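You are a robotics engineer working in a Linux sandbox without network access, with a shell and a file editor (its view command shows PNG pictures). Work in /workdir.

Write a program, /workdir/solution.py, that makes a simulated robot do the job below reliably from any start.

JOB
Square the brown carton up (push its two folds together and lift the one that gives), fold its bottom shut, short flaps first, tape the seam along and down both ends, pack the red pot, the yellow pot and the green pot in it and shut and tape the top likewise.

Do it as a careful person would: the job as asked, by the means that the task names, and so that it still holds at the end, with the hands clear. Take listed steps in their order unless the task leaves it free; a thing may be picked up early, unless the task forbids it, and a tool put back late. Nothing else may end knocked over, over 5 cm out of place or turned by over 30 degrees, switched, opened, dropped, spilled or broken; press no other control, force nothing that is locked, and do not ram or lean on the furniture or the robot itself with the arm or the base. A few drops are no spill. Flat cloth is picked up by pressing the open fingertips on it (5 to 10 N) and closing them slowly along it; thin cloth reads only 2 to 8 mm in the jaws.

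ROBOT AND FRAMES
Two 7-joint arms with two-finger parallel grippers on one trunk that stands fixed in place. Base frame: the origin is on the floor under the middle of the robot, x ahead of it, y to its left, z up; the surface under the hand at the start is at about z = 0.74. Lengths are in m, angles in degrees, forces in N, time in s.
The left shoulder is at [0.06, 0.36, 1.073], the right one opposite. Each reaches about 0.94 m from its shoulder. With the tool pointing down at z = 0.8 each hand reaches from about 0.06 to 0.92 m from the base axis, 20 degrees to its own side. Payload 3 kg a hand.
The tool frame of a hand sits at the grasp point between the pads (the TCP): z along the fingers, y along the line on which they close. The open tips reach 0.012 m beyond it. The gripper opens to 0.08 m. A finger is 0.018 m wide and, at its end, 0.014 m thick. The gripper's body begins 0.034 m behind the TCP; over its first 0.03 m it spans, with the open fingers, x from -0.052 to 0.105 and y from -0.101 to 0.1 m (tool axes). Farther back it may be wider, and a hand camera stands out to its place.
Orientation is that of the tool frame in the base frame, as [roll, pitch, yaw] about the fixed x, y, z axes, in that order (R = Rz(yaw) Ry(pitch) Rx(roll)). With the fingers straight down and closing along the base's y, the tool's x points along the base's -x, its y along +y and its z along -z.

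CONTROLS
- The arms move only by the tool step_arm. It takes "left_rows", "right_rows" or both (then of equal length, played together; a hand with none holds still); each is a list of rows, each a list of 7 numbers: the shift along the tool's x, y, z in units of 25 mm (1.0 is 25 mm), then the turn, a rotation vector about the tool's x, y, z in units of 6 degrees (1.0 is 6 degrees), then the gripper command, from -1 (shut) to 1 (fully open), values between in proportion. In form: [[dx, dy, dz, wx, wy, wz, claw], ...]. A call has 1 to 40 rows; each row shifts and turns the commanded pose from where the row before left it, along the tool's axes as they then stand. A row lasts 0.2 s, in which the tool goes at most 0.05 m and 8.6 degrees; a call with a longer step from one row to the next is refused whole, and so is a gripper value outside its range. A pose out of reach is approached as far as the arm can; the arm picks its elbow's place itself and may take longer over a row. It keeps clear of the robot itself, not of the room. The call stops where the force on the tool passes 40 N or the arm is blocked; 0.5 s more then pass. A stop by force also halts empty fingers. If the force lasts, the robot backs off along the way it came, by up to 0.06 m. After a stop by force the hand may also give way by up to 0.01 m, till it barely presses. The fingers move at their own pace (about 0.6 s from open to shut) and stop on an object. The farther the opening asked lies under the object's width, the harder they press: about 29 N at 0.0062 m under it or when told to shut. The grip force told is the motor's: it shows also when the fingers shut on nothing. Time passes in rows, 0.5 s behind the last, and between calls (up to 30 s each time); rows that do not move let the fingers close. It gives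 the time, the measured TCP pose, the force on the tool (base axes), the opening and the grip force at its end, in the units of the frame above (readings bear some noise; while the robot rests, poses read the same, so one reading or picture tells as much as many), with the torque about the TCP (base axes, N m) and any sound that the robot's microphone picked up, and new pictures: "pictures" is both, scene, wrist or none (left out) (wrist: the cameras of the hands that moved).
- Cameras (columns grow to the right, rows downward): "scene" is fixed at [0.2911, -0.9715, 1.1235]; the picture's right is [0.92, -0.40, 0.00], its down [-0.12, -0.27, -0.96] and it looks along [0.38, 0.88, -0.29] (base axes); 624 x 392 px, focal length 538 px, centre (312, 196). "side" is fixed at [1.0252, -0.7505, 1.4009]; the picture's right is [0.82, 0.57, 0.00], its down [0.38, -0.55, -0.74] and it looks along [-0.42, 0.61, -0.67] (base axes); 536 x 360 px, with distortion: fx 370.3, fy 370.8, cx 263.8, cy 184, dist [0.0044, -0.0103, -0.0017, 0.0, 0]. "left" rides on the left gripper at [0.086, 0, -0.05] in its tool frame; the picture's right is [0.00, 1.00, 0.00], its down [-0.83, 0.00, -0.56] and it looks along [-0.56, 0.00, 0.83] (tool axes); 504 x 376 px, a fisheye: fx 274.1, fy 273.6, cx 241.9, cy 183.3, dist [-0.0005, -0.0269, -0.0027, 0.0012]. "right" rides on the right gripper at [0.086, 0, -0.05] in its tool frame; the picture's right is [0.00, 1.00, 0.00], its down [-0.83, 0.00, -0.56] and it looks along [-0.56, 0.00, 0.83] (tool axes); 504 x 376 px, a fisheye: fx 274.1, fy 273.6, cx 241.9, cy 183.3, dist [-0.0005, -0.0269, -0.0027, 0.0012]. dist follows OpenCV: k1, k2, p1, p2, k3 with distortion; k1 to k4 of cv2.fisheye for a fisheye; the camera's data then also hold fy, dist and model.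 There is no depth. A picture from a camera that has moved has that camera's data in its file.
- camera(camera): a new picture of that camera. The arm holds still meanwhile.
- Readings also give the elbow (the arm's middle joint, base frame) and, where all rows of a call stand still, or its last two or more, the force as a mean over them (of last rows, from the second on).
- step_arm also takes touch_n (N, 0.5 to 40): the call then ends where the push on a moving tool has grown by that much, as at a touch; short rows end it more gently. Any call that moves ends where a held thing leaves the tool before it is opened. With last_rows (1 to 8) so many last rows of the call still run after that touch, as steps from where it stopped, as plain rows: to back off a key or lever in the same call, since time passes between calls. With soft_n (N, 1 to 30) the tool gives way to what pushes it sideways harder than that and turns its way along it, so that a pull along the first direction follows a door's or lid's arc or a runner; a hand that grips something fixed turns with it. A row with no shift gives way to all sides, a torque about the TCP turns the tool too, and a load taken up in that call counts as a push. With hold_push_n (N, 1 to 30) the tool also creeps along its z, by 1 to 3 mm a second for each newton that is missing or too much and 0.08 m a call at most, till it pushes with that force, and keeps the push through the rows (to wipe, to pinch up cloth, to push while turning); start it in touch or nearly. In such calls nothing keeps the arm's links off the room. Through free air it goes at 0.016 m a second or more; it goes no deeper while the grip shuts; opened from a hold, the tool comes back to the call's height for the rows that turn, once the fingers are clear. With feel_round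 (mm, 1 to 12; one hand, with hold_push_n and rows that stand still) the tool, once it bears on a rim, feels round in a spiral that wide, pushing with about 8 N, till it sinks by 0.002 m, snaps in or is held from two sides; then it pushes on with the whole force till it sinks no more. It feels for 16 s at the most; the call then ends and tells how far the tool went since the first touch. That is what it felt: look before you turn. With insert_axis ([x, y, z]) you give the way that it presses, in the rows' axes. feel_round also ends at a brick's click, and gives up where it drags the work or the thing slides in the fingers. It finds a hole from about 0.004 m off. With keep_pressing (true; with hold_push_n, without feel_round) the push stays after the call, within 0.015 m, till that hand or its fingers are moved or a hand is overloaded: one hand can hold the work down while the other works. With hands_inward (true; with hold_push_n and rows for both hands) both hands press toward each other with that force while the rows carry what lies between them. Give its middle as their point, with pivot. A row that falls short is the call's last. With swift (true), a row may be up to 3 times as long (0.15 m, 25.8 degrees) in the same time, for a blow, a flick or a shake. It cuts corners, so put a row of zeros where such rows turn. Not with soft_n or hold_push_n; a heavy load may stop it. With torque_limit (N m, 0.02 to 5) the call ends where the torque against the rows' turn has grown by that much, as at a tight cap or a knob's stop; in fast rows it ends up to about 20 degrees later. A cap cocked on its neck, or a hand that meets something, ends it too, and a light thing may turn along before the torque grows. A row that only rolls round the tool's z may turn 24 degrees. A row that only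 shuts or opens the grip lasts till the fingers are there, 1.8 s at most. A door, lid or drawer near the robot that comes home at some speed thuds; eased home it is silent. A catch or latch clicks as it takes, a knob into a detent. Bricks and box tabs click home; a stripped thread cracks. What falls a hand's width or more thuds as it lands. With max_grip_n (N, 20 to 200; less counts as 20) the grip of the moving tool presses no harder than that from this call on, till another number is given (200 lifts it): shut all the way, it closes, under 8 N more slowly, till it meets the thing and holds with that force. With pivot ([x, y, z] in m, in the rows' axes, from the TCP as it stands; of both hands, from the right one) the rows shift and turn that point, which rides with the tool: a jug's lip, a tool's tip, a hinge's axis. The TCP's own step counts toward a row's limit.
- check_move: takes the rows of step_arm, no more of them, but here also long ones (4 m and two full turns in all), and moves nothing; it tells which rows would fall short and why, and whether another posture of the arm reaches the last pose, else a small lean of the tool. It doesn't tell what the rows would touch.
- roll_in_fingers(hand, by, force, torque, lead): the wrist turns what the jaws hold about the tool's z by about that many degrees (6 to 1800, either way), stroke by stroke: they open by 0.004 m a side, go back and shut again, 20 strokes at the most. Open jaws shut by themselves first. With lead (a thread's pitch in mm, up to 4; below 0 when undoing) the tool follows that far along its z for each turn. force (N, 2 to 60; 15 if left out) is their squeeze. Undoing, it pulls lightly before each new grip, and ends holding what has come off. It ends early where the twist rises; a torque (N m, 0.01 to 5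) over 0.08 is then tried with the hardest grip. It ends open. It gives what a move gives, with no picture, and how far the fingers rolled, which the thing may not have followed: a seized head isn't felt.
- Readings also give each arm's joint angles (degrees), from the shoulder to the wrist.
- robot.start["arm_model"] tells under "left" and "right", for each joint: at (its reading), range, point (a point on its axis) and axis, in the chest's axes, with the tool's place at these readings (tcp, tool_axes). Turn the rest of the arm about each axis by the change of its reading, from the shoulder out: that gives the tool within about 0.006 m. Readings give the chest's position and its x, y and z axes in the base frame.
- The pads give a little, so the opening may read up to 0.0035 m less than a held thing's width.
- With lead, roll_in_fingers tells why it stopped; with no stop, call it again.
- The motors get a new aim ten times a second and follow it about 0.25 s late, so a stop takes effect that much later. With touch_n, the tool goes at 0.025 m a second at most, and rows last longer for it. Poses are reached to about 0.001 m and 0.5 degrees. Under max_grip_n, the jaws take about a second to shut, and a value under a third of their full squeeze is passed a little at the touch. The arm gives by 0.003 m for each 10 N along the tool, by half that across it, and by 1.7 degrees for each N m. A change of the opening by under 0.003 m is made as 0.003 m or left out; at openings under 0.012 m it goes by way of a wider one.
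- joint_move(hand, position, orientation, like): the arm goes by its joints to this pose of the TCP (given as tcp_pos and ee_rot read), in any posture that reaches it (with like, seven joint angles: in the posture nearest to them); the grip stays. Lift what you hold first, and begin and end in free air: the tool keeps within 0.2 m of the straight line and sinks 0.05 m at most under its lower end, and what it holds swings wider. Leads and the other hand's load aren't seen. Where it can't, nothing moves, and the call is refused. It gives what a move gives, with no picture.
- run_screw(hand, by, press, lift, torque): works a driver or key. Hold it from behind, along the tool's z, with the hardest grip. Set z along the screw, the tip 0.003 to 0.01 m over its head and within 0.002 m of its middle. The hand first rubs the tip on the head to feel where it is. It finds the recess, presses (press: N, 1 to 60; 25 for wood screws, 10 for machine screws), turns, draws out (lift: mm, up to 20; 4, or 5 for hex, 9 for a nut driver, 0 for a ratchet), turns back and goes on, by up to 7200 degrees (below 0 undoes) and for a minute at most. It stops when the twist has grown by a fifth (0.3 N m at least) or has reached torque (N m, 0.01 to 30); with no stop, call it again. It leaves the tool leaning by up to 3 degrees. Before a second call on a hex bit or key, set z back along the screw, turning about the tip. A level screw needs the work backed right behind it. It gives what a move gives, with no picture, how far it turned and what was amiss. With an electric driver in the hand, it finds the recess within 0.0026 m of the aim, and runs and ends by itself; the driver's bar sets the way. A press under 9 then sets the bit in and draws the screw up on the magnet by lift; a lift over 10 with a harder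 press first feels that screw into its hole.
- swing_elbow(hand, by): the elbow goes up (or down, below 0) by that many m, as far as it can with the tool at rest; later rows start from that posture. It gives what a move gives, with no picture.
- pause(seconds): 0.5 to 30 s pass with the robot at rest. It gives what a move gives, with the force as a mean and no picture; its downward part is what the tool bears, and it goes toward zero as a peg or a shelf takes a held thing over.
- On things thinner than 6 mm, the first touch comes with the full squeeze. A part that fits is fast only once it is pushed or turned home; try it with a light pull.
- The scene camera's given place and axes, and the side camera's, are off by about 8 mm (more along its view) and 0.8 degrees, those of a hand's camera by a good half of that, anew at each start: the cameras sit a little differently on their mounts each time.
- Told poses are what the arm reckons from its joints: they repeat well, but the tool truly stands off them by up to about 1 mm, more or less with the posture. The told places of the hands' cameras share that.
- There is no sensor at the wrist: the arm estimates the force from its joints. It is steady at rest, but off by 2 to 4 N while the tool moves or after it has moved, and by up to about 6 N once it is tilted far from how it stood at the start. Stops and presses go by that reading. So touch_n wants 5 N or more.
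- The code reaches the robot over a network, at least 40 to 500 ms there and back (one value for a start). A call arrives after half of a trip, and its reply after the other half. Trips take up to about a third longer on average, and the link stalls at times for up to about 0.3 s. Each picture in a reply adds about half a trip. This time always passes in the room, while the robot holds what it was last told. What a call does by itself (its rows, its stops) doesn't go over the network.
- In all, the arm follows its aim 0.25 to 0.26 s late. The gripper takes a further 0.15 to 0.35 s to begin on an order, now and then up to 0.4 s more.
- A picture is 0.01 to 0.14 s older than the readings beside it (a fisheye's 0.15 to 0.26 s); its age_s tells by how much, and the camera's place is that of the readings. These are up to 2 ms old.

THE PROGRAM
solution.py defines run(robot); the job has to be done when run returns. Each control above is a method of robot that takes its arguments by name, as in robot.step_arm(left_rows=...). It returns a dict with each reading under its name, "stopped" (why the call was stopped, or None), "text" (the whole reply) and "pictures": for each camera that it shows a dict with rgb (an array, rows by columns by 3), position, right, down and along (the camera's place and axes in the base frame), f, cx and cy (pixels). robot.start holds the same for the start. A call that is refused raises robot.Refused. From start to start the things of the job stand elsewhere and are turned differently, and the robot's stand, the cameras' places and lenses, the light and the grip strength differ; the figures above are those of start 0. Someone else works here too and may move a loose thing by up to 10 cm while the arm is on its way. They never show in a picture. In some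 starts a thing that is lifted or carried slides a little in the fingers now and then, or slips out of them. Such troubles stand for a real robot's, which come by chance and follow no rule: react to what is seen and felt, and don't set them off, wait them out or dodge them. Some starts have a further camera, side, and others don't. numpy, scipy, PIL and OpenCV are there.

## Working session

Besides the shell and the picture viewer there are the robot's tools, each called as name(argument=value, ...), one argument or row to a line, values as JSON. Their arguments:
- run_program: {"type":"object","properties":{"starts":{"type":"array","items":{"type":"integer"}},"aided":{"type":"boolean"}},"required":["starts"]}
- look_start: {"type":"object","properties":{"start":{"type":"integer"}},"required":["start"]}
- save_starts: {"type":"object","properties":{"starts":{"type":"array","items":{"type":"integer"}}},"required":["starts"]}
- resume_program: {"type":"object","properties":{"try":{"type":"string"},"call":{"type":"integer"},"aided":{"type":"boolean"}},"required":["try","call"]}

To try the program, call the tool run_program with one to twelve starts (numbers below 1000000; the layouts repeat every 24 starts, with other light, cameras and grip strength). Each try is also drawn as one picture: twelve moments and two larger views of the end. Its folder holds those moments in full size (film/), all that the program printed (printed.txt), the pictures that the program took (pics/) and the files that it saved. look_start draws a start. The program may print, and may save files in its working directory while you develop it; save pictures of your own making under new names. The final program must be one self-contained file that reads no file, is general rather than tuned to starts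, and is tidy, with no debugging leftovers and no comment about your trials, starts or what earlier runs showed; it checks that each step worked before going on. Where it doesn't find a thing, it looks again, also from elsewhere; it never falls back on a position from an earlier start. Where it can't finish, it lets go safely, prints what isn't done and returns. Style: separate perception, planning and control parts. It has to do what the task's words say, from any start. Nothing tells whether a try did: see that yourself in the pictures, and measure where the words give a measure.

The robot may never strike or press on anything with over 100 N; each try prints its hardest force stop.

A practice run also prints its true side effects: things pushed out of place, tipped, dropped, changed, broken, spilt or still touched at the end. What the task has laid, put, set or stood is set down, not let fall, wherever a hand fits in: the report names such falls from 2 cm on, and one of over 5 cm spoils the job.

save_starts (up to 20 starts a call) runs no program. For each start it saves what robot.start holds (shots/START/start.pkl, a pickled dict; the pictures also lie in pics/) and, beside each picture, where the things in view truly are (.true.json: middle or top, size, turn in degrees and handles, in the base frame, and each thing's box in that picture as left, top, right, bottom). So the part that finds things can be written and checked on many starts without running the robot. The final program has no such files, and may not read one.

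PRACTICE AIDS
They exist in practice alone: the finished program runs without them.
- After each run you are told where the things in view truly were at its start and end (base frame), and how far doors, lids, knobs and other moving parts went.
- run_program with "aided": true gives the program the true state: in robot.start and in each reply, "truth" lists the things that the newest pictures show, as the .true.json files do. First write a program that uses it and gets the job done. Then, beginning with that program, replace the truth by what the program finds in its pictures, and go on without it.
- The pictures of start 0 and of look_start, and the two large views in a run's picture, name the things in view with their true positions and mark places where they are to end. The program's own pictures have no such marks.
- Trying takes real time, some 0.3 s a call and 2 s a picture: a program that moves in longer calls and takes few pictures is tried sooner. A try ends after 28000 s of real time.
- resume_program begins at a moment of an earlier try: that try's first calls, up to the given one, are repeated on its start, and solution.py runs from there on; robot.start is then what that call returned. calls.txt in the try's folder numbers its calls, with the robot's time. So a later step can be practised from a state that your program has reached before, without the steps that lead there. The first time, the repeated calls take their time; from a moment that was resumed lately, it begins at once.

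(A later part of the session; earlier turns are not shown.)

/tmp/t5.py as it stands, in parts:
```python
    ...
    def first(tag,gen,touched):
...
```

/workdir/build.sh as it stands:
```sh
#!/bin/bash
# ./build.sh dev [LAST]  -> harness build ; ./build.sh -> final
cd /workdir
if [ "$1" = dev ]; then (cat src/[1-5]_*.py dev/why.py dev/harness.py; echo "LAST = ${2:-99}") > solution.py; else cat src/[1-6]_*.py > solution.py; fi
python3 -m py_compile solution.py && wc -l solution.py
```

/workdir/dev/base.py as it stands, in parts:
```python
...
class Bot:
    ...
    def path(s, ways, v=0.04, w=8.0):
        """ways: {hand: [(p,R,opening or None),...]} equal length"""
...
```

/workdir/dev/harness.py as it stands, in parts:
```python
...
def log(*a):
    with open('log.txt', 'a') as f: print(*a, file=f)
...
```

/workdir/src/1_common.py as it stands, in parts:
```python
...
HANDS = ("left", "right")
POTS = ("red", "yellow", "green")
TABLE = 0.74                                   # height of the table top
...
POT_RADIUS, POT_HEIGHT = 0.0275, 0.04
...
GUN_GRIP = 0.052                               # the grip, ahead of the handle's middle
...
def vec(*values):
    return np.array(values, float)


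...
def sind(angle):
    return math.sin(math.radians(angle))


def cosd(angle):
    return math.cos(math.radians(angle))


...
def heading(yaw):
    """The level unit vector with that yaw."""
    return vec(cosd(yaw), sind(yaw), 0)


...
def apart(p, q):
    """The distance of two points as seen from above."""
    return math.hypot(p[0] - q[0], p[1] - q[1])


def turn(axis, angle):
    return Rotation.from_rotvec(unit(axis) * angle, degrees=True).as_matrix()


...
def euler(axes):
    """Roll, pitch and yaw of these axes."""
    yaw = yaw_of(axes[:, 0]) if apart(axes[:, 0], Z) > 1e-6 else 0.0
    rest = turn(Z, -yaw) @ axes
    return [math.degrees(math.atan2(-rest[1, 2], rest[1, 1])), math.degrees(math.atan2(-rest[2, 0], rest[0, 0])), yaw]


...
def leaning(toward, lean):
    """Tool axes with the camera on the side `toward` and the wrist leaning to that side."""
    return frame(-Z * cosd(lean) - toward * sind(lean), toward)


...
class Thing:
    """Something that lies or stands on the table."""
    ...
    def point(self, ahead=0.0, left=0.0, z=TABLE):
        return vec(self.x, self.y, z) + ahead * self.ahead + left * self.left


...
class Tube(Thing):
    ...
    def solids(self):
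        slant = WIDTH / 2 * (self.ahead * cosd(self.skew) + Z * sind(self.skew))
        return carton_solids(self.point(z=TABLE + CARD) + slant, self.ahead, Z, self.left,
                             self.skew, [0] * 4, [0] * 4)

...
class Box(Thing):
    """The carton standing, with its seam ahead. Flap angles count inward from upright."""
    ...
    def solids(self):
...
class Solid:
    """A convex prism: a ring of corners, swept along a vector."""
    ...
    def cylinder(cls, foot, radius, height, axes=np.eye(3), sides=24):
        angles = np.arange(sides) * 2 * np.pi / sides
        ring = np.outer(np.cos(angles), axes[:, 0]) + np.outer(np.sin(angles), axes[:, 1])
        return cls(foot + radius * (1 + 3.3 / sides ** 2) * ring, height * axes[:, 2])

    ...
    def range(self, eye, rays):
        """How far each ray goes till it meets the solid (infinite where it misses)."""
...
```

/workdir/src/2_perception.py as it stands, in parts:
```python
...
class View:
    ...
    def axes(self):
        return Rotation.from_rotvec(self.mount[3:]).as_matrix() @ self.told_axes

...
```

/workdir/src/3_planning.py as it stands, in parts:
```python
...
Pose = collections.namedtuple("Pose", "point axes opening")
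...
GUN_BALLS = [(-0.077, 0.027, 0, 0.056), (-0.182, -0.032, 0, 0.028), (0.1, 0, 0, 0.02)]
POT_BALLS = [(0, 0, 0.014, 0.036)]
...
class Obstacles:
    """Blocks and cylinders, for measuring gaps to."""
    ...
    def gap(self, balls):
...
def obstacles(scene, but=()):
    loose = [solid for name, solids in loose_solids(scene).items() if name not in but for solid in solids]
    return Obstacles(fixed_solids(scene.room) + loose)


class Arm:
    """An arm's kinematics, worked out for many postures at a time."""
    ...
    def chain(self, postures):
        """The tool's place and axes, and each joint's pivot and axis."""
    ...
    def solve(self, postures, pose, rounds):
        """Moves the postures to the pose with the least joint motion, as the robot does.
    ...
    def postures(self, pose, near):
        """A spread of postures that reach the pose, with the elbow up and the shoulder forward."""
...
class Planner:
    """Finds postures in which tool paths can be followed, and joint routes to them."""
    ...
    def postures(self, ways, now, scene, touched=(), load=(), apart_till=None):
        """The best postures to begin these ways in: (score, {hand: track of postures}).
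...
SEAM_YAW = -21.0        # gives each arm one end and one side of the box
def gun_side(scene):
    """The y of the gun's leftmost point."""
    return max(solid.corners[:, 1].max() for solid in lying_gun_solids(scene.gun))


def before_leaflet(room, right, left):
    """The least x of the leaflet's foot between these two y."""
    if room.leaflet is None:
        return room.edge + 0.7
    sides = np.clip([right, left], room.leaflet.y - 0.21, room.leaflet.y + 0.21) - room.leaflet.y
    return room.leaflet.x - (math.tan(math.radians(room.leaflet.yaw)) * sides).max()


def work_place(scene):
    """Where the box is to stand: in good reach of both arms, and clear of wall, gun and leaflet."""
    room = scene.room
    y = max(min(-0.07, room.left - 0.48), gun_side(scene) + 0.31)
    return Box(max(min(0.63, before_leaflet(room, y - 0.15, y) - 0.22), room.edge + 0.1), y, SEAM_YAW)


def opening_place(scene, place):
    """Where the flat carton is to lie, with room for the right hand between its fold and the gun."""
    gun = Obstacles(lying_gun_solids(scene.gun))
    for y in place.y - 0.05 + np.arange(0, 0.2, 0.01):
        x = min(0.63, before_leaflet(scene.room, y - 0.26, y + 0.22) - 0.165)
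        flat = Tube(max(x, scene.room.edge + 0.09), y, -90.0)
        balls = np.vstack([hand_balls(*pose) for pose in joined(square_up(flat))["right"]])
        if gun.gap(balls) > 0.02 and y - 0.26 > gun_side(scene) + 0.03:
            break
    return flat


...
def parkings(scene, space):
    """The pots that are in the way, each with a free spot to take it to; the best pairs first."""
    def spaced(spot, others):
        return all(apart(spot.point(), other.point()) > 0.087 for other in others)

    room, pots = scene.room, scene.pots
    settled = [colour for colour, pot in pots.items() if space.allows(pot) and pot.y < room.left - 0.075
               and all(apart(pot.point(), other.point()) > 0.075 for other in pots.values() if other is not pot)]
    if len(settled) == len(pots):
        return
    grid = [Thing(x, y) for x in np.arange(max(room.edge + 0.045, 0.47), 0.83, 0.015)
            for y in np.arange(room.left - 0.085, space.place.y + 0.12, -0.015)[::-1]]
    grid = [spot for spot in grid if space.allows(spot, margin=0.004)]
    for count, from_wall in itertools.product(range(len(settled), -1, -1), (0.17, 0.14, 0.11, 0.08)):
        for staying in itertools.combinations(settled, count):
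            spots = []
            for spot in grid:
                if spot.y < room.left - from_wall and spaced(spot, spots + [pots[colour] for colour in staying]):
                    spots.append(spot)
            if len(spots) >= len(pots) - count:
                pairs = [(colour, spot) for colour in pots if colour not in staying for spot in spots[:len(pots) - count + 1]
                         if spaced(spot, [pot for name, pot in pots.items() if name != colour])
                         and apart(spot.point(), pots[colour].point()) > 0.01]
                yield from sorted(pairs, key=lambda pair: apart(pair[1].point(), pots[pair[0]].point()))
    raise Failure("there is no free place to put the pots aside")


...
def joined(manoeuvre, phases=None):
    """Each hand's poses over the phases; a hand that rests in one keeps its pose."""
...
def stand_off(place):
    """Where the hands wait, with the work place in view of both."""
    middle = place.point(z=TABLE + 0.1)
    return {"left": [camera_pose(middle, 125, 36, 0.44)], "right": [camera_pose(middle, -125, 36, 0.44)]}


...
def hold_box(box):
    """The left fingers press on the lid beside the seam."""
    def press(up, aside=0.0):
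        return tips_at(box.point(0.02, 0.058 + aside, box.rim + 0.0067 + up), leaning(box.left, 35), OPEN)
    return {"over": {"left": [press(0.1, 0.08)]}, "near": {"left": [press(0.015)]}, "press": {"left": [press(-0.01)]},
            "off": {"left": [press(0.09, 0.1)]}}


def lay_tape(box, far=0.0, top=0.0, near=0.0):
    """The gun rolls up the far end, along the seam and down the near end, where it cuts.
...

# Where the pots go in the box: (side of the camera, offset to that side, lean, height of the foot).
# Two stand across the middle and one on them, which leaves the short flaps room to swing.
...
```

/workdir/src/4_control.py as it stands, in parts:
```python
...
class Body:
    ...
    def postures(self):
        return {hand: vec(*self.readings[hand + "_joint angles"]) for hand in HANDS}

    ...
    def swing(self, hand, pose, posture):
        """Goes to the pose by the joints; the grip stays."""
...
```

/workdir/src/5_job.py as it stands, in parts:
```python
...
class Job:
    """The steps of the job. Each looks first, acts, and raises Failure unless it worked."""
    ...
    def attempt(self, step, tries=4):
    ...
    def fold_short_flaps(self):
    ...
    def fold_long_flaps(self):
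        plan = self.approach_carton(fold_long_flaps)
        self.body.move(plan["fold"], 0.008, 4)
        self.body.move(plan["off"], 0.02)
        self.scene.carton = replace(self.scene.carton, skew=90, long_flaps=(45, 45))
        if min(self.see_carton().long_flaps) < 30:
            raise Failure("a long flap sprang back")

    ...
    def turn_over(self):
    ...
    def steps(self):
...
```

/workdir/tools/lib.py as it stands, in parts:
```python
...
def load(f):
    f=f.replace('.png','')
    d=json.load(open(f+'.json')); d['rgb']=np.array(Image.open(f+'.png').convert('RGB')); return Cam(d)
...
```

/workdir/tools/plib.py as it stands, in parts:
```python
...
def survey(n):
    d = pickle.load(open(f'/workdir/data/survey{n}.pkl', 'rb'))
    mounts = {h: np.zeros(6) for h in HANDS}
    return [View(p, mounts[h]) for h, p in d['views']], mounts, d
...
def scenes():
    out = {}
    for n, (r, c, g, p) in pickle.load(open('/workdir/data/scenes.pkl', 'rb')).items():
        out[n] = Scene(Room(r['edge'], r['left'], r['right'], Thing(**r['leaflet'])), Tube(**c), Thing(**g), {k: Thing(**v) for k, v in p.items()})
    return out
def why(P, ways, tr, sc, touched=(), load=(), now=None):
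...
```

```bash
cd /workdir && cut -c1-260 runs/055_start0/log.txt
```

```text
== 10 pack the red pot call 236
 #237 cam l #238 cam r ov0.73    find_pot red T(0.5243 0.2082 0.0) | [0.524, 0.21, 0.76]
 #241 cam l ov0.95    find_pot red T(0.5243 0.2101 0.0) | [0.524, 0.21, 0.76]
 #242 516s creep(plan["grip"]) l lag[-0.2 0.2 0.6] F[1 -0 -0] o73.8  
 #243 519s grip(hand, 0) l lag[-0.3 0.2 0.4] F[1 -0 -0] o0.0  
!! TROUBLE the red pot is not in the hand
 #244 522s grip(hand, pose.opening) l lag[-0.3 0.2 0.4] F[0 -0 -0] o20.0  
 #245 526s {hand: [back, shifted(back, np.clip(1.0 l lag[-0.5 -0.7 0.2] F[2 -2 0] o20.0  
 #248 cam l #249 cam r ov0.99    find_carton B(0.6278 -0.0837 -22.4 90.2 1.0 -53/-51 0/-1) | front [0.655, -0.013, 0.792] yaw -23.0 tilt 90 M [ 0.627  -0.0845  0.843 ] bb=90 bt=-54 fb=90 ft=-53 lb=90 rb=90 rw=88
 #250 cam l #251 cam r ov0.86    find_gun T(0.5959 -0.6415 21.9) | None None
 #252 cam l #253 cam r ov0.71    find_pot red T(0.5557 0.2572 0.0) | [0.556, 0.26, 0.76]
 #254 cam l #255 cam r ov0.88    find_pot yellow T(0.6145 0.1812 0.0) | [0.614, 0.18, 0.76]
 #256 cam l #257 cam r ov0.77    find_pot green T(0.7942 0.1060 0.0) | [0.795, 0.105, 0.76]
 #258 cam l #259 cam r ov0.71    find_pot red T(0.5558 0.2573 0.0) | [0.556, 0.26, 0.76]
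 #262 cam l ov0.95    find_pot red T(0.5559 0.2598 0.0) | [0.556, 0.26, 0.76]
 #263 549s creep(plan["grip"]) l lag[0.1 0.6 0.8] F[2 -1 0] o73.6  
 #264 552s grip(hand, 0) l lag[0.1 0.7 0.8] F[2 -1 0] o54.2  
 INHAND red po [-7.  1. 12.] tilt 0 #265 cam l #266 555s ["lift"], 0.025) l lag[0.7 -0.6 0.2] F[3 -0 1] o54.2  
 INHAND red po [-7. -0. 13.] tilt 0 #267 cam l INHAND red po [-7. -1. 12.] tilt 0 #271 cam l #272 566s ["lower"], 0.015) l lag[-0.2 0.1 -0.3] F[1 -0 -1] o54.2  
 #273 568s ["set"], 0.004) l lag[-0.1 -0.1 0.2] F[0 -0 -1] o54.2  
 #274 570s grip(hand, 0.068) l lag[-0.1 -0.1 0.3] F[0 -0 -0] o68.2  
 #275 573s ["off"], 0.02) l lag[0.2 -0.6 0.3] F[1 -1 0] o68.2  
 #276 cam l== 11 pack the yellow pot call 276
 #279 cam l #280 cam r ov0.88    find_pot yellow T(0.6149 0.1816 0.0) | [0.614, 0.18, 0.76]
 #283 cam l ov0.98    find_pot yellow T(0.6149 0.1807 0.0) | [0.614, 0.18, 0.76]
 #284 590s creep(plan["grip"]) l lag[-0.5 -0.5 -0.2] F[0 -1 1] o74.1  
 #285 592s grip(hand, 0) l lag[-0.5 -0.4 -0.3] F[0 -1 1] o54.0  
 INHAND yellow [-7.  0. 14.] tilt 0 #286 cam l #287 596s ["lift"], 0.025) l lag[-0.4 -0.9 0.1] F[2 -2 -2] o54.0  
 INHAND yellow [-6. -0. 14.] tilt 0 #288 cam l INHAND yellow [-6.  0. 13.] tilt 0 #292 cam l #293 607s ["lower"], 0.015) l lag[-0.0 -0.3 -0.2] F[2 -1 -1] o54.0  
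 #294 609s ["set"], 0.004) l lag[-0.2 -0.6 0.1] F[0 -1 0] o54.0  
 #295 611s grip(hand, 0.068) l lag[-0.2 -0.7 0.0] F[0 -1 1] o68.0  
 #296 614s ["off"], 0.02) l lag[0.4 -0.1 0.2] F[2 -0 1] o68.0  
 #297 cam l== 12 pack the green pot call 297
 #301 cam l #302 cam r ov0.77    find_pot green T(0.7947 0.1056 0.0) | [0.795, 0.105, 0.76]
 #306 cam l ov0.97    find_pot green T(0.7946 0.1050 0.0) | [0.795, 0.105, 0.76]
 #307 635s creep(plan["grip"]) l lag[-0.2 -0.4 0.4] F[2 -0 -0] o74.1  
 #308 637s grip(hand, 0) l lag[-0.2 -0.3 0.1] F[2 -0 -0] o54.0  
 INHAND green  [-5. -0. 14.] tilt 0 #309 cam l #310 641s ["lift"], 0.025) l lag[0.0 0.1 0.5] F[2 -0 -0] o54.0  
 INHAND green  [-4.  0. 14.] tilt 0 #311 cam l INHAND green  [-4. -0. 14.] tilt 0 #314 cam l #315 648s ["lower"], 0.015) l lag[0.4 -0.3 0.1] F[2 -1 -2] o54.0  
 #316 650s ["set"], 0.004) l lag[0.3 0.8 -0.1] F[-1 -1 -1] o54.0  
 #317 652s grip(hand, 0.068) l lag[0.3 0.8 -0.2] F[-1 -1 0] o68.0  
 #318 655s ["off"], 0.02) l lag[0.5 0.7 0.1] F[1 -2 -0] o68.0  
 #319 cam l== 13 fold the short top flaps call 319
 #323 cam l #324 cam r ov0.99 #325 672s creep(list(plan.values())[1]) l lag[0.1 0.1 -0.1] F[0 -1 1] o20.2 r lag[0.4 -0.0 0.2] F[0 3 2] o19.7  
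 #326 cam l #327 cam r ov0.99 #328 677s ["fold"], 0.007) l lag[-2.2 1.2 -4.2] F[4 -3 7] o79.9 r lag[1.4 -1.6 -2.4] F[-3 4 6] o79.9  
 #329 679s ["bend"], 0.007) l lag[-1.0 0.4 0.1] F[5 -3 -1] o79.9 r lag[2.1 -1.4 2.5] F[-4 3 0] o79.9  
 #330 683s ["off"], 0.015) l lag[0.3 -0.2 0.5] F[2 -2 1] o79.8 r lag[-0.1 0.0 0.3] F[-1 2 -0] o79.9  
 #334 cam l #335 cam r ov0.99    find_carton B(0.6278 -0.0845 -20.9 88.1 1.0 -53/-50 92/92) | front [0.655, -0.014, 0.792] yaw -23.0 tilt 90 M [ 0.6275 -0.0855  0.843 ] bb=90 bt=-53 fb=90 ft=-53 lb=90 lt=86 rb=90 rt=86 rw=88
== 14 fold the long top flaps call 335
 #339 cam l #340 cam r ov0.98 #341 704s creep(list(plan.values())[1]) l lag[0.2 0.1 -0.1] F[1 -0 1] o49.8 r lag[0.2 -0.0 -0.1] F[0 2 2] o50.0  
 #342 cam l #343 cam r ov0.97 #344 713s ["fold"], 0.008, 4) l lag[-0.6 -0.0 -2.6] F[3 2 5] o49.8 r lag[-0.2 0.2 -2.0] F[-2 0 6] o50.1  
 #345 716s ["off"], 0.02) l lag[0.1 0.8 -0.1] F[2 -1 0] o49.8 r lag[0.0 -0.0 0.2] F[-1 2 1] o50.0  
 #349 cam l #350 cam r ov0.99    find_carton B(0.6286 -0.0841 -21.1 90.1 1.0 37/37 92/92) | front [0.654, -0.012, 0.792] yaw -21.0 tilt 90 M [ 0.6275 -0.084   0.843 ] bb=90 bt=37 fb=90 ft=36 lb=90 lt=87 rb=90 rt=87 rw=89
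== 15 tape the top call 350
 #353 cam r ov0.97    find_gun T(0.5966 -0.6435 22.3) | [[0.596, -0.644, 0.769]] 22.0
 #354 736s creep(plan["grip"]) r lag[-0.0 -0.1 0.2] F[0 2 2] o60.1  
 #355 739s grip("right", 0) r lag[0.1 -0.1 0.1] F[-2 2 4] o21.8  
 #356 cam r #357 742s ["lift"]) r lag[-0.5 0.2 0.0] F[0 2 -2] o21.8 roller[-0.6  0.3  1.2] 
 INHAND red ta [-41.  18.  -0.] tilt 0 #358 cam r INHAND red ta [-40.  18.  -1.] tilt 1 #361 cam l ov0.98 #362 751s creep(list(plan.values())[1]) l lag[-0.4 0.5 -1.0] F[4 -2 2] o69.9 roller[ 0.   0.5 -0.6] 
 INHAND red ta [-40.  18.  -1.] tilt 1 #363 cam l ov0.98 #364 754s hold["press"], 0.008) l lag[-0.6 0.9 -9.5] F[-2 0 19] o68.2 roller[ 0.3  0.5 -0.9] 
 INHAND red ta [-40.  17.   0.] tilt 90 #368 cam r INHAND red ta [-40.  17.   0.] tilt 90 #369 cam l #370 765s ["ready"], 0.02) r lag[0.5 -0.1 0.1] F[-2 1 -4] o21.8 roller[ 0.5 -0.   0.1] 
 #371 768s ["far"], 0.004) r lag[-0.8 1.7 0.1] F[4 0 -2] o22.0 roller[-5.9  3.4  1. ] rip
 #372 776s joined(plan, ["rise", "begin"]), 0.005) r lag[0.6 -0.8 -5.9] F[-2 0 12] o21.8 roller[-1.3 -0.2 -5.9] rip, rip, rip
 #373 779s hold["off"], rest=0) l lag[0.8 0.3 0.3] F[1 -1 -0] o69.9 roller[-1.1 -0.4 -5.9] 
 #374 782s ["seam"], 0.015) r lag[-0.5 -0.6 -5.3] F[-1 2 12] o21.8 roller[-4.1 -0.1 -5.6] rip, rip
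 #377 790s hold["near"], rest=0) l lag[0.8 0.5 -0.4] F[3 -0 1] o79.8 roller[-3.6 -0.4 -5.7] 
 #378 792s hold["press"], 0.005) l lag[-0.4 -0.3 -9.5] F[-5 3 18] o79.8 roller[-3.6 -0.5 -5.7] 
 #379 801s joined(plan, ["round", "near"]), 0.005, r lag[1.5 -0.5 -0.8] F[-3 3 -1] o21.8 roller[ 2.1  0.  -0.3] 
 #380 803s joined(plan, ["round", "near"]), 0.005, r lag[3.8 -1.0 -1.0] F[-8 6 -0] o21.8 roller[ 5.6 -2.3  1.5] rip
 #381 806s ["down"], 0.005) r lag[3.8 -1.3 -1.1] F[-7 5 -0] o22.0 roller[ 5.2 -2.5  0.9] rip
 #382 811s ["cut"], 0.004, 3) r lag[2.7 -0.9 -0.7] F[-8 4 -1] o22.3 roller[ 5.6 -2.6  0.7] snap, rip, snap
 #383 815s ["off"], 0.012) r lag[1.5 -0.1 -0.4] F[-3 3 -3] o22.3 roller[ 0.6  1.  -0.7] 
 #384 818s hold["off"]) l lag[-0.4 -0.4 -0.4] F[2 -1 2] o79.8 roller[ 1.2  0.6 -0.8] 
 INHAND red ta [-41.  18.  -0.] tilt 1 #387 cam r #388 828s ["lower"], rest=0) r lag[-0.0 -0.6 -1.1] F[1 0 -1] o21.8 roller[-0.1 -0.2 -1.2] 
 #389 830s ["set"], 0.005) r lag[0.1 0.4 0.0] F[-1 0 -2] o21.8 roller[-0.   0.8  0.3] 
 #390 832s grip("right", 0.06) r lag[0.1 0.4 0.0] F[0 -0 2] o59.9 roller[-0.   0.8  0.3] 
 #391 834s ["off"]) r lag[-0.0 -0.9 -0.1] F[1 2 2] o59.9  
 #395 cam l #396 cam r ov0.99    find_carton B(0.6309 -0.0795 -20.6 90.1 1.0 90/90 92/92) | front [0.655, -0.007, 0.792] yaw -21.0 tilt 90 M [ 0.6295 -0.0795  0.843 ] bb=90 bt=90 fb=90 ft=90 lb=90 lt=90 rb=90 rt=90 rw=89
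== done
```

View /workdir/runs/055_start0/film.png

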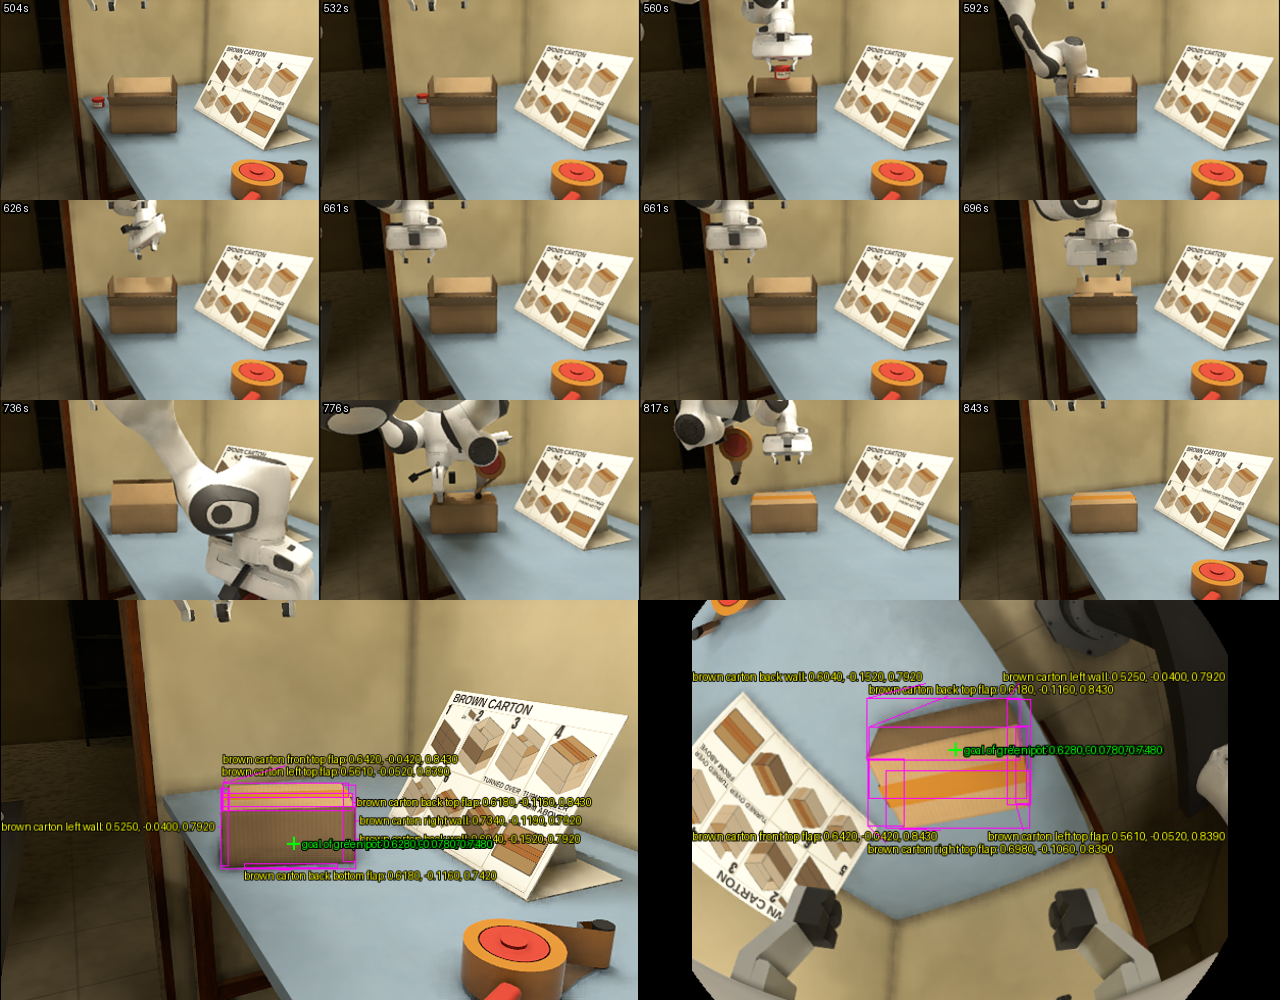

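```bash
cd /workdir; cat > tools/summ.py <<'E'
import sys, glob, re
for a in sys.argv[1:]:
    rng = [int(x) for x in a.split('-')]
    for n in range(rng[0], rng[-1] + 1):
        for d in glob.glob('/workdir/runs/%03d_*' % n):
            try: t = open(d + '/log.txt').read()
            except OSError: continue
            print('#####', d.split('/')[-1]); step = ''; last = {}
            for m in re.finditer(r'== (\d+) [^\n]*call (\d+)|== done|!! TROUBLE[^\n]*|FAILED[^\n]*|Traceback[\s\S]*|low score[^\n]*|MOVED [^#\n]*?tilt \S+|INHAND (.{6}) \[([^\]]*)\] tilt (\S+)|find_\w+ (?:\w+ )?None|dq\d+', t):
                s = m.group(0)
                if m.group(1): step = m.group(1) + '@' + m.group(2); last = {}; continue
                if s.startswith('INHAND'):
                    v = [float(x) for x in m.group(4).split()]; o = last.get(m.group(3)); last[m.group(3)] = v
                    if not o or max(abs(x - y) for x, y in zip(o, v)) < 3: continue
                    s = 'SLID %s %s->%s tilt %s' % (m.group(3), o, v, m.group(5))
                if s.startswith('low') and float(s.split()[2]) > 0.1: continue
                c = re.findall(r'#(\d+)', t[:m.start()])
                print('  ', step, '#' + (c[-1] if c else ''), s[:200] if not s.startswith('Trace') else s[-500:])
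E
python3 tools/summ.py 55
```

```text
##### 055_start0
   10@236 #243 !! TROUBLE the red pot is not in the hand
   15@350 #396 == done
```

```bash
cd /workdir; cat > /tmp/z.py <<'E'
exec(open('/workdir/tools/plib.py').read())
def pts(x,y,z,n=9):
    g=np.stack(np.meshgrid(np.linspace(*x,n),np.linspace(*y,n*2),np.linspace(*z,n)),-1).reshape(-1,3); return g
def parts(o):
    return dict(body=pts((-.02,.02),(-.101,.1),(-.11,-.034)),block=pts((-.052,-.02),(-.016,.016),(-.082,-.046)),cam=pts((.07,.105),(-.015,.015),(-.08,-.05)),
     f1=pts((-.009,.009),(o/2,o/2+.014),(-.01,.012),4),f2=pts((-.009,.009),(-o/2-.014,-o/2),(-.01,.012),4),
     link7=np.array([(.044*cosd(a),.044*sind(a),z) for a in range(0,360,15) for z in np.linspace(-.2,-.115,8)]))
box=Box(0,0,0,closed_below=True,long_flaps=(-52,-52))
S=box.solids(); names=['Rwall','Rflap','Fwall','Fflap','Lwall','Lflap','Nwall','Nflap','floor']
def pose(along,l,side,lean,roll,grip=0.035):
    # roll>0: hand leans to -along
    R=turn(Y,-roll); foot=vec(along,l,TABLE+0.0065+POT_RADIUS*abs(sind(roll)))
    return Pose(foot+grip*R[:,2],R@leaning(side*Y,-lean),0)
def report(P,o,others=()):
    out=[]
    for k,p in parts(o).items():
        W=np.c_[P.point+p@P.axes.T,np.zeros(len(p))]
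        for n,s in list(zip(names,S))+[('pot',Solid.cylinder(vec(*q,TABLE+.0045),.0275,.04)) for q in others]:
            g=Obstacles([s]).gap(W)
            if g<0.009: out.append('%s-%s %.1f'%(k,n,g*1000))
    return ', '.join(out)
if __name__=='__main__':
  for roll,al in ((10,.018),(12,.020),(13,.021),(14,.022)):
    for lean in (26,30,34):
        P=pose(-al,.045,1,lean,-roll); print('outer',roll,al,lean,report(P,.074))
    for lean in (12,16,20,24):
        P=pose(al,0,-1,lean,roll); print('mid',roll,al,lean,report(P,.074,[(-al,.045),(-al,-.045)]))
E
python3 /tmp/z.py
```

```text
outer 10 0.018 26 body-Fflap 4.8, body-Nwall 2.4, body-Nflap 4.9, cam-Lflap 0.0
outer 10 0.018 30 body-Fflap 5.2, body-Nwall 2.0, body-Nflap 4.8, cam-Lflap 5.1
outer 10 0.018 34 body-Fflap 5.7, body-Nwall 1.6, body-Nflap 4.8
mid 10 0.018 12 body-Fwall 3.7, body-Fflap 4.8, body-Nflap 4.0, block-Lwall 9.0, block-Lflap 9.0, cam-Rwall 6.2, cam-Rflap 0.0, f1-pot 7.8, f1-pot 6.4
mid 10 0.018 16 body-Fwall 3.3, body-Fflap 4.8, body-Nflap 4.1, block-Lwall 3.7, block-Lflap 3.7, cam-Rflap 5.1, f1-pot 7.1, f1-pot 5.8
mid 10 0.018 20 body-Fwall 3.0, body-Fflap 4.8, body-Nflap 4.3, block-Lwall 0.0, block-Lflap 0.0, f1-pot 6.4, f1-pot 5.2
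mid 10 0.018 24 body-Fwall 2.6, body-Fflap 4.8, body-Nflap 4.6, block-Lwall 0.0, block-Lflap 0.0, f1-pot 5.9, f1-pot 4.7
outer 12 0.02 26 body-Fwall 8.3, body-Fflap 2.5, body-Nwall 3.0, body-Nflap 5.1, cam-Lflap 0.0
outer 12 0.02 30 body-Fwall 8.3, body-Fflap 3.0, body-Nwall 2.5, body-Nflap 5.1, cam-Lflap 4.7
outer 12 0.02 34 body-Fwall 8.3, body-Fflap 3.6, body-Nwall 2.0, body-Nflap 5.1
mid 12 0.02 12 body-Fwall 4.5, body-Fflap 5.1, body-Nwall 8.3, body-Nflap 1.7, block-Lwall 8.8, block-Lflap 8.8, cam-Rwall 6.0, cam-Rflap 0.0, f1-pot 7.1, f1-pot 6.1
mid 12 0.02 16 body-Fwall 4.1, body-Fflap 5.1, body-Nwall 8.3, body-Nflap 1.8, block-Lwall 3.7, block-Lflap 3.7, cam-Rflap 4.9, f1-pot 6.4, f1-pot 5.4
mid 12 0.02 20 body-Fwall 3.7, body-Fflap 5.1, body-Nwall 8.3, body-Nflap 2.0, block-Lwall 0.0, block-Lflap 0.0, f1-pot 5.8, f1-pot 4.8
mid 12 0.02 24 body-Fwall 3.3, body-Fflap 5.1, body-Nwall 8.3, body-Nflap 2.3, block-Lwall 0.0, block-Lflap 0.0, f1-pot 5.4, f1-pot 4.3
outer 13 0.021 26 body-Fwall 7.3, body-Fflap 1.5, body-Nwall 3.4, body-Nflap 5.2, cam-Lflap 0.0
outer 13 0.021 30 body-Fwall 7.3, body-Fflap 2.0, body-Nwall 2.8, body-Nflap 5.1, cam-Lflap 4.5
outer 13 0.021 34 body-Fwall 7.3, body-Fflap 2.7, body-Nwall 2.3, body-Nflap 5.2
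mid 13 0.021 12 body-Fwall 5.0, body-Fflap 5.1, body-Nwall 7.3, body-Nflap 0.6, block-Lwall 8.8, block-Lflap 8.8, cam-Rwall 5.8, cam-Rflap 0.0, f1-pot 6.9, f1-pot 6.0
mid 13 0.021 16 body-Fwall 4.6, body-Fflap 5.2, body-Nwall 7.3, body-Nflap 0.7, block-Lwall 3.7, block-Lflap 3.7, cam-Rflap 4.7, f1-pot 6.2, f1-pot 5.4
mid 13 0.021 20 body-Fwall 4.1, body-Fflap 5.2, body-Nwall 7.3, body-Nflap 0.9, block-Lwall 0.0, block-Lflap 0.0, f1-pot 5.6, f1-pot 4.8
mid 13 0.021 24 body-Fwall 3.6, body-Fflap 5.1, body-Nwall 7.3, body-Nflap 1.3, block-Lwall 0.0, block-Lflap 0.0, f1-pot 5.2, f1-pot 4.2
outer 14 0.022 26 body-Fwall 6.3, body-Fflap 0.5, body-Nwall 3.7, body-Nflap 5.2, cam-Lflap 0.0
outer 14 0.022 30 body-Fwall 6.4, body-Fflap 1.0, body-Nwall 3.2, body-Nflap 5.2, cam-Lflap 4.2
outer 14 0.022 34 body-Fwall 6.3, body-Fflap 1.7, body-Nwall 2.6, body-Nflap 5.2
mid 14 0.022 12 body-Fwall 5.5, body-Fflap 5.5, body-Nwall 6.3, body-Nflap 0.0, block-Lwall 8.7, block-Lflap 8.7, cam-Rwall 5.6, cam-Rflap 0.0, f1-pot 6.7, f1-pot 6.0
mid 14 0.022 16 body-Fwall 5.0, body-Fflap 5.2, body-Nwall 6.3, body-Nflap 0.0, block-Lwall 3.7, block-Lflap 3.7, cam-Rflap 4.5, f1-pot 6.0, f1-pot 5.4
mid 14 0.022 20 body-Fwall 4.5, body-Fflap 5.2, body-Nwall 6.4, body-Nflap 0.0, block-Lwall 0.0, block-Lflap 0.0, f1-pot 5.5, f1-pot 4.8
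mid 14 0.022 24 body-Fwall 4.0, body-Fflap 5.2, body-Nwall 6.4, body-Nflap 0.2, block-Lwall 0.0, block-Lflap 0.0, f1-pot 5.1, f1-pot 4.2
```

```bash
cd /workdir && python3 - <<'E'
p='src/3_planning.py'; s=open(p).read()
a=s.index('# Where the pots go in the box'); 
s=s[:a]+'''# The pots stand in a zigzag across the middle of the box, out of the short flaps' swing. The hand
# nearly fills the box, so it leans to get there: (along, left, side of the camera, lean away from it).
PACKING = [(-0.0205, 0.046, 1, 31), (-0.0205, -0.046, -1, 31), (0.0205, 0.0, -1, 15)]
PACKING_GRIP, PACKING_LIFT, PACKING_TILT = 0.035, 0.185, 13


def fetching_moves(box, number):
    """Ways to take a pot with the lean that it needs in the box, the plainest first."""
    _, _, side, lean = PACKING[number]
    for turned in (0, -30, 30, -60, 60, -90, 90, -120, 120, -150, 150, 180):
        axes = leaning(heading(box.yaw + 90 * side + turned), -lean)
        yield functools.partial(take_pot, axes=axes, grip_height=PACKING_GRIP, lift=PACKING_LIFT, hand="left")


def packing_move(box, number):
    """The pot goes in upright between the short flaps, and tilts its foot out to its place."""
    along, left, side, lean = PACKING[number]

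    def held(height, share, opening=0.0):
        tilt = turn(box.left, -math.copysign(PACKING_TILT * share, along))
        foot = box.point(along * share, left * (0.75 + 0.25 * share), TABLE + height + POT_RADIUS * sind(PACKING_TILT))
        return Pose(foot + PACKING_GRIP * tilt[:, 2], tilt @ leaning(side * box.left, -lean), opening)

    phases = {"carry": [held(PACKING_LIFT, 0)], "lower": [held(0.09, 0), held(0.052, 1), held(0.016, 1)],
              "set": [held(0.0045, 1)],
              "off": [held(height, share, 0.076) for height, share in ((0.0045, 1), (0.052, 1), (0.09, 0), (PACKING_LIFT, 0))]}
    return {name: {"left": way} for name, way in phases.items()}
'''
open(p,'w').write(s)
E
cat > /tmp/t6.py <<'E'
exec(open('/workdir/tools/plib.py').read())
S=scenes()
for n in (0,1,3,6,8,12,14,16):
    sc=S[n]; st=pickle.load(open(f'/workdir/data/survey{n}.pkl','rb'))['start']; P=Planner(st)
    place=work_place(sc); sc.pots={}; sc.carton=replace(place,closed_below=True,long_flaps=(-52,-52),yaw=-22)
    now={h:P.arms[h].postures(stand_off(place)[h][0],vec(*st[h+'_joint angles']))[0] for h in HANDS}
    o=[]
    for sg in (1,-1):
      PACKING[:]=[(-0.0205*sg, 0.046, 1, 31), (-0.0205*sg, -0.046, -1, 31), (0.0205*sg, 0.0, -1, 15)]
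      for k in range(3):
        ways=joined(packing_move(sc.carton,k)); s,tr=P.postures(ways,now,sc,['carton'],POT_BALLS)
        o.append('%.2f%s'%(s,why(P,ways,tr,sc,['carton'],POT_BALLS,now) if s<0.3 and tr else ''))
    print(n,'%.2f %.2f'%(place.x,place.y),*o)
E
python3 /tmp/t6.py
```

```text
0 0.63 -0.10 0.49 1.00 0.21[l link8-carton 0.009@7 /16] -0.12[l link7-carton -0.005@8, l link1-fixed 0.016@6 /16] 0.13[l link8-carton 0.005@7 /16] 1.00
1 0.68 -0.10 -13.62[l j4 m6@9, l miss0.015@7, l mob0.007@6, l link7-carton 0.005@7, arms 0.008 /16] 0.80 0.17[l link8-carton 0.007@7 /16] -0.25[l link7-carton -0.010@8 /16] -0.00[l link8-carton -0.000@7 /16] 0.71
3 0.58 -0.07 0.49 1.00 0.29[l link8-carton 0.012@7 /16] 0.01[l link7-carton 0.000@8, l link1-fixed 0.001@0 /16] 0.30 1.00
6 0.63 -0.07 0.49 1.00 0.26[l link8-carton 0.010@7 /16] -0.10[l link7-carton -0.004@8, l link1-fixed 0.013@5 /16] 0.21[l link8-carton 0.008@7 /16] 1.00
8 0.63 -0.07 0.49 1.00 0.26[l link8-carton 0.010@7 /16] -0.10[l link7-carton -0.004@8 /16] 0.21[l link8-carton 0.008@7 /16] 1.00
12 0.67 -0.07 0.36 1.00 0.22[l link8-carton 0.009@7 /16] -0.21[l link7-carton -0.008@8 /16] 0.09[l link8-carton 0.004@7 /16] 1.00
14 0.63 -0.07 0.49 1.00 0.26[l link8-carton 0.010@7 /16] -0.10[l link7-carton -0.004@8 /16] 0.21[l link8-carton 0.008@7 /16] 1.00
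16 0.63 -0.15 -16.13[l miss0.017@8, l mob0.003@7, l link7-carton 0.003@8, arms 0.004 /16] 0.89 0.12[l link8-carton 0.005@7 /16] -0.19[l link7-carton -0.008@8 /16] -0.04[l link8-carton -0.002@7 /16] 0.90
```

```bash
cd /workdir && cat > /tmp/t6.py <<'E'
exec(open('/workdir/tools/plib.py').read())
S=scenes()
for n,xs,ys in ((1,(.66,.68),(-.10,-.07,-.04)),(16,(.61,.63),(-.15,-.12,-.09))):
    sc=S[n]; st=pickle.load(open(f'/workdir/data/survey{n}.pkl','rb'))['start']; P=Planner(st)
    for x,y,yaw in itertools.product(xs,ys,(-21,-28)):
        place=Box(x,y,yaw); sc.pots={}
        now={h:P.arms[h].postures(stand_off(place)[h][0],vec(*st[h+'_joint angles']))[0] for h in HANDS}
        o=[]
        def do(man,load=()):
            ways=joined(man); s,tr=P.postures(ways,now,sc,['carton'],load)
            o.append('%.2f%s'%(s,why(P,ways,tr,sc,['carton'],load,now)[:40] if s<0.1 and tr else ''))
        sc.carton=replace(place,closed_below=True,long_flaps=(-52,-52))
        do(packing_move(sc.carton,0),POT_BALLS)
        sc.carton=replace(place,long_flaps=(90,90)); do(turn_over(sc.carton)); do(hold_box(sc.carton))
        g=sc.gun; sc.gun=None; do(lay_tape(sc.carton),GUN_BALLS); sc.gun=g
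        sc.carton=place; do(fold_short_flaps(place)); do(fold_long_flaps(place))
        print(n,x,y,yaw,*o)
E
python3 /tmp/t6.py
```

```text
1 0.66 -0.1 -21 -315.46[l j2 m0@11, l miss0.317@15, l mob0.001@ 0.99 1.00 0.78 1.00 1.00
1 0.66 -0.1 -28 0.22 -2.05[l j2 m0@35, l miss0.003@35, l mob0.006@ 0.62 0.33 1.00 1.00
1 0.66 -0.07 -21 0.44 0.99 1.00 0.82 0.99 1.00
1 0.66 -0.07 -28 0.35 0.08[l j2 m9@35, l mob0.011@35 /41] 0.79 0.23 1.00 1.00
1 0.66 -0.04 -21 0.50 0.86 1.00 0.63 0.86 1.00
1 0.66 -0.04 -28 0.40 0.36 0.90 0.06[r j5 m3@24 /36] 1.00 1.00
1 0.68 -0.1 -21 -21.82[l j4 m8@10, l miss0.023@8, l mob0.001@1 0.69 0.95 0.88 0.77 0.92
1 0.68 -0.1 -28 -15.87[l j4 m7@7, l miss0.017@8, l mob0.009@5, -23.35[l j2 m3@35, l miss0.025@34, l mob0.001@ -inf 0.55 1.00 0.69
1 0.68 -0.07 -21 -0.08[l mob0.001@8, l link7-carton 0.010@7, a 0.83 1.00 0.96 0.62 1.00
1 0.68 -0.07 -28 0.28 -34.12[l j2 m0@34, l miss0.035@34, l mob0.007@ 0.15 0.36 0.94 0.94
1 0.68 -0.04 -21 0.40 0.82 1.00 0.88 0.37 1.00
1 0.68 -0.04 -28 0.32 -9.38[l j2 m3@35, l miss0.011@35, l mob0.001@ 0.43 0.18 0.81 0.97
16 0.61 -0.15 -21 -283.06[l j2 m0@11, l miss0.284@15, l mob0.001@ 0.99 1.00 0.30 1.00 1.00
16 0.61 -0.15 -28 0.24 0.88 1.00 0.39 1.00 1.00
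16 0.61 -0.12 -21 0.50 0.99 1.00 0.45 1.00 1.00
16 0.61 -0.12 -28 0.43 0.88 1.00 0.23 1.00 1.00
16 0.61 -0.09 -21 0.50 0.90 1.00 0.54 1.00 1.00
16 0.61 -0.09 -28 0.43 0.94 1.00 0.01[r j5 m2@24 /36] 1.00 1.00
16 0.63 -0.15 -21 -20.09[l j4 m7@9, l miss0.021@7, l mob0.002@11 0.99 1.00 0.40 1.00 1.00
16 0.63 -0.15 -28 -15.00[l j4 m4@8, l miss0.016@8, l mob0.006@7, 0.53 0.91 0.56 1.00 0.98
16 0.63 -0.12 -21 0.27 0.99 1.00 0.54 1.00 1.00
16 0.63 -0.12 -28 0.35 0.65 1.00 0.37 1.00 1.00
16 0.63 -0.09 -21 0.50 0.87 1.00 0.69 1.00 1.00
16 0.63 -0.09 -28 0.43 0.59 1.00 0.15 1.00 1.00
```

```bash
cd /workdir && python3 - <<'E'
p='src/3_planning.py'; s=open(p).read()
s=s.replace('''    y = max(min(-0.07, room.left - 0.48), gun_side(scene) + 0.31)
    return Box(max(min(0.63, before_leaflet(room, y - 0.15, y) - 0.22), room.edge + 0.1), y, SEAM_YAW)''','''    y = max(min(-0.06, room.left - 0.44), gun_side(scene) + 0.31)
    return Box(max(min(0.62, before_leaflet(room, y - 0.15, y) - 0.22), room.edge + 0.09), y, SEAM_YAW)''')
s=s.replace("for y in place.y - 0.05 + np.arange(0, 0.2, 0.01):","for y in place.y - 0.06 + np.arange(0, 0.2, 0.01):")
open(p,'w').write(s)
E
cat > tools/mock.py <<'E'
"""kinematic mock: runs Job on the fitted scenes, perception = belief. usage: mock.py 0,1,2 [seed]"""
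exec(open('/workdir/tools/plib.py').read())
class Robot:
    class Refused(Exception): pass
    def __init__(s, start):
        s.start = start; s.arms = {h: Arm(start, h) for h in HANDS}; s.q = {h: vec(*start[h + '_joint angles']) for h in HANDS}; s.o = {h: .08 for h in HANDS}
        s.aim = {h: Pose(*s.arms[h].chain(s.q[h])[:2], 0) for h in HANDS}; s.n = 0
        start.update(s.read())
    def read(s):
        r = {}
        for h in HANDS:
            r.update({h + '_tcp_pos': s.aim[h].point, h + '_ee_rot': euler(s.aim[h].axes), h + '_joint angles': s.q[h], h + '_opening': s.o[h]})
        s.n += 1; return r
    def step_arm(s, **a):
        r = {}
        for h in HANDS:
            for row in a.get(h + '_rows', []):
                p = s.aim[h]; s.aim[h] = Pose(p.point + p.axes @ vec(*row[:3]) * .025, p.axes @ Rotation.from_rotvec(vec(*row[3:6]) * 6, degrees=True).as_matrix(), 0)
                q, miss, _ = s.arms[h].solve(s.q[h][None], s.aim[h], 4); s.q[h] = q[0]
                if miss[0] > .004: r['stopped'] = 'out of reach %s %.3f' % (h, miss[0])
                o = (row[6] + 1) * .04
                near = lambda p, d: apart(p, s.aim[h].point) < d and s.aim[h].point[2] < .8
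                if o > 0.001: s.o[h] = o
                elif s.o[h] > .058 or s.o[h] == .05:
                    sc = JOB.scene; s.o[h] = .054 if any(near(t.point(), .02) for t in sc.pots.values()) else .022 if sc.gun and near(sc.gun.point(GUN_GRIP), .02) else .003
        return {**s.read(), **r}
    def joint_move(s, hand, position, orientation, like):
        s.aim[hand] = Pose(vec(*position), Rotation.from_euler('xyz', orientation, degrees=True).as_matrix(), 0)
        s.q[hand] = s.arms[hand].solve(vec(*like)[None], s.aim[hand], 5)[0][0]; return s.read()
class J(Job):
    def view(s, hand): return None
    def enter(s, ways, touched=(), load=(), apart_till=None):
        sc, tr = s.planner.postures(ways, s.body.postures(), s.scene, touched, load, apart_till)
        if sc < 0.1: OUT.append('%s %.2f%s' % (STEP, sc, why(s.planner, ways, tr, s.scene, touched, load, s.body.postures()) if tr else ''))
        return Job.enter(s, ways, touched, load, apart_till)
    def let_go(s):
        OUT.append('%s TROUBLE %s' % (STEP, sys.exc_info()[1])); Job.let_go(s)
overlap = lambda *a: 1.0
find_carton = lambda v, g, *a: g[0]
find_pot = lambda v, c, sc: sc.pots[c]
find_gun = lambda v, r: JOB.scene.gun
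if os.path.exists('/workdir/tools/mock_extra.py'): exec(open('/workdir/tools/mock_extra.py').read())
import builtins, io
S = scenes()
for n in ([int(a) for a in sys.argv[1].split(',')] if sys.argv[1] != 'all' else list(S)):
    t0 = time.time(); OUT = []; R = Robot(pickle.load(open(f'/workdir/data/survey{n}.pkl', 'rb'))['start']); JOB = J(R); JOB.scene = S[n]; JOB.place = work_place(S[n])
    rng = np.random.default_rng(n * 100 + int(sys.argv[2])) if len(sys.argv) > 2 else None
    for k, (name, step) in list(enumerate(JOB.steps()))[1:]:
        STEP = str(k)
        if rng is not None and k == 10:
            for _ in range(100):
                c = POTS[rng.integers(3)]; p = JOB.scene.pots[c]; q = p.point() + heading(rng.uniform(0, 360)) * rng.uniform(.04, .1); rm = JOB.scene.room
                if obstacles(JOB.scene, [c, 'table']).gap(np.r_[q[:2], TABLE + .02, .035][None]) > 0 and q[0] > rm.edge + .03: break
            JOB.scene.pots[c] = Thing(*q[:2]); OUT.append('moved %s %s' % (c, q[:2].round(2)))
        try:
            with contextlib.redirect_stdout(io.StringIO()): JOB.attempt(step)
        except Failure as f: OUT.append('FAILED %d %s' % (k, f)); break
        if k == 1: OUT.append(' '.join('%.2f,%.2f' % (p.x, p.y) for p in JOB.scene.pots.values()))
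    print(n, 'M %.2f %.2f %ds %dc' % (JOB.place.x, JOB.place.y, time.time() - t0, R.n), ' | '.join(OUT)[:600], flush=True)
E
export OMP_NUM_THREADS=1 OPENBLAS_NUM_THREADS=1; (python3 tools/mock.py 0,1,2,3,4,5,6,7,8,9,10 > /tmp/a.txt 2>&1 & python3 tools/mock.py 11,12,14,15,16,17,18,19,20,21,23 > /tmp/b.txt 2>&1; wait); cat /tmp/a.txt /tmp/b.txt
```

```text
0 M 0.62 -0.06 11s 242c 0.62,0.21 0.78,0.15 0.53,0.24
1 M 0.67 -0.06 0s 4c 1 TROUBLE there is no free place to put the pots aside | 1 TROUBLE there is no free place to put the pots aside | 1 TROUBLE there is no free place to put the pots aside | 1 TROUBLE there is no free place to put the pots aside | FAILED 1 there is no free place to put the pots aside
2 M 0.62 -0.06 13s 233c 0.85,0.16 0.57,0.22 0.83,0.25
3 M 0.59 -0.06 19s 256c 0.47,0.24 0.56,0.21 0.74,0.14
4 M 0.62 -0.06 15s 246c 0.78,0.15 0.62,0.21 0.53,0.24
5 M 0.62 -0.06 15s 244c 0.62,0.21 0.78,0.15 0.53,0.24
6 M 0.62 -0.06 14s 244c 0.78,0.14 0.57,0.23 0.66,0.26
7 M 0.62 -0.06 14s 244c 0.78,0.15 0.57,0.22 0.83,0.22
8 M 0.62 -0.06 12s 220c 0.83,0.26 0.84,0.13 0.58,0.31
9 M 0.62 -0.06 20s 243c 0.62,0.20 0.78,0.14 0.83,0.22
10 M 0.59 -0.06 19s 245c 0.75,0.14 0.57,0.20 0.83,0.19
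11 M 0.62 -0.06 14s 243c 0.66,0.30 0.48,0.26 0.79,0.30
12 M 0.66 -0.06 16s 232c 0.69,0.22 0.83,0.14 0.62,0.27
14 M 0.62 -0.06 13s 231c 0.80,0.32 0.53,0.24 0.60,0.28
15 M 0.62 -0.06 15s 246c 0.62,0.21 0.53,0.24 0.78,0.15
16 M 0.62 -0.11 46s 248c 0.79,0.10 0.58,0.17 0.65,0.22
17 M 0.61 -0.06 15s 247c 0.57,0.21 0.78,0.14 0.48,0.26
18 M 0.62 -0.06 14s 243c 0.62,0.21 0.78,0.15 0.53,0.24
19 M 0.62 -0.06 14s 243c 0.78,0.14 0.66,0.26 0.57,0.23
20 M 0.62 -0.06 15s 243c 0.64,0.26 0.57,0.22 0.55,0.31
21 M 0.62 -0.06 12s 231c 0.81,0.18 0.62,0.21 0.53,0.24
23 M 0.62 -0.06 14s 243c 0.62,0.20 0.53,0.24 0.78,0.14
```

```bash
cd /workdir && sed -i 's/np.arange(max(room.edge + 0.045, 0.47), 0.83, 0.015)/np.arange(max(room.edge + 0.045, 0.47), 0.89, 0.015)/' src/3_planning.py && export OMP_NUM_THREADS=1 && python3 tools/mock.py 1 && ./build.sh dev
```

```text
1 M 0.67 -0.06 23s 246c 0.83,0.15 0.62,0.22 0.86,0.24
1923 solution.py
```

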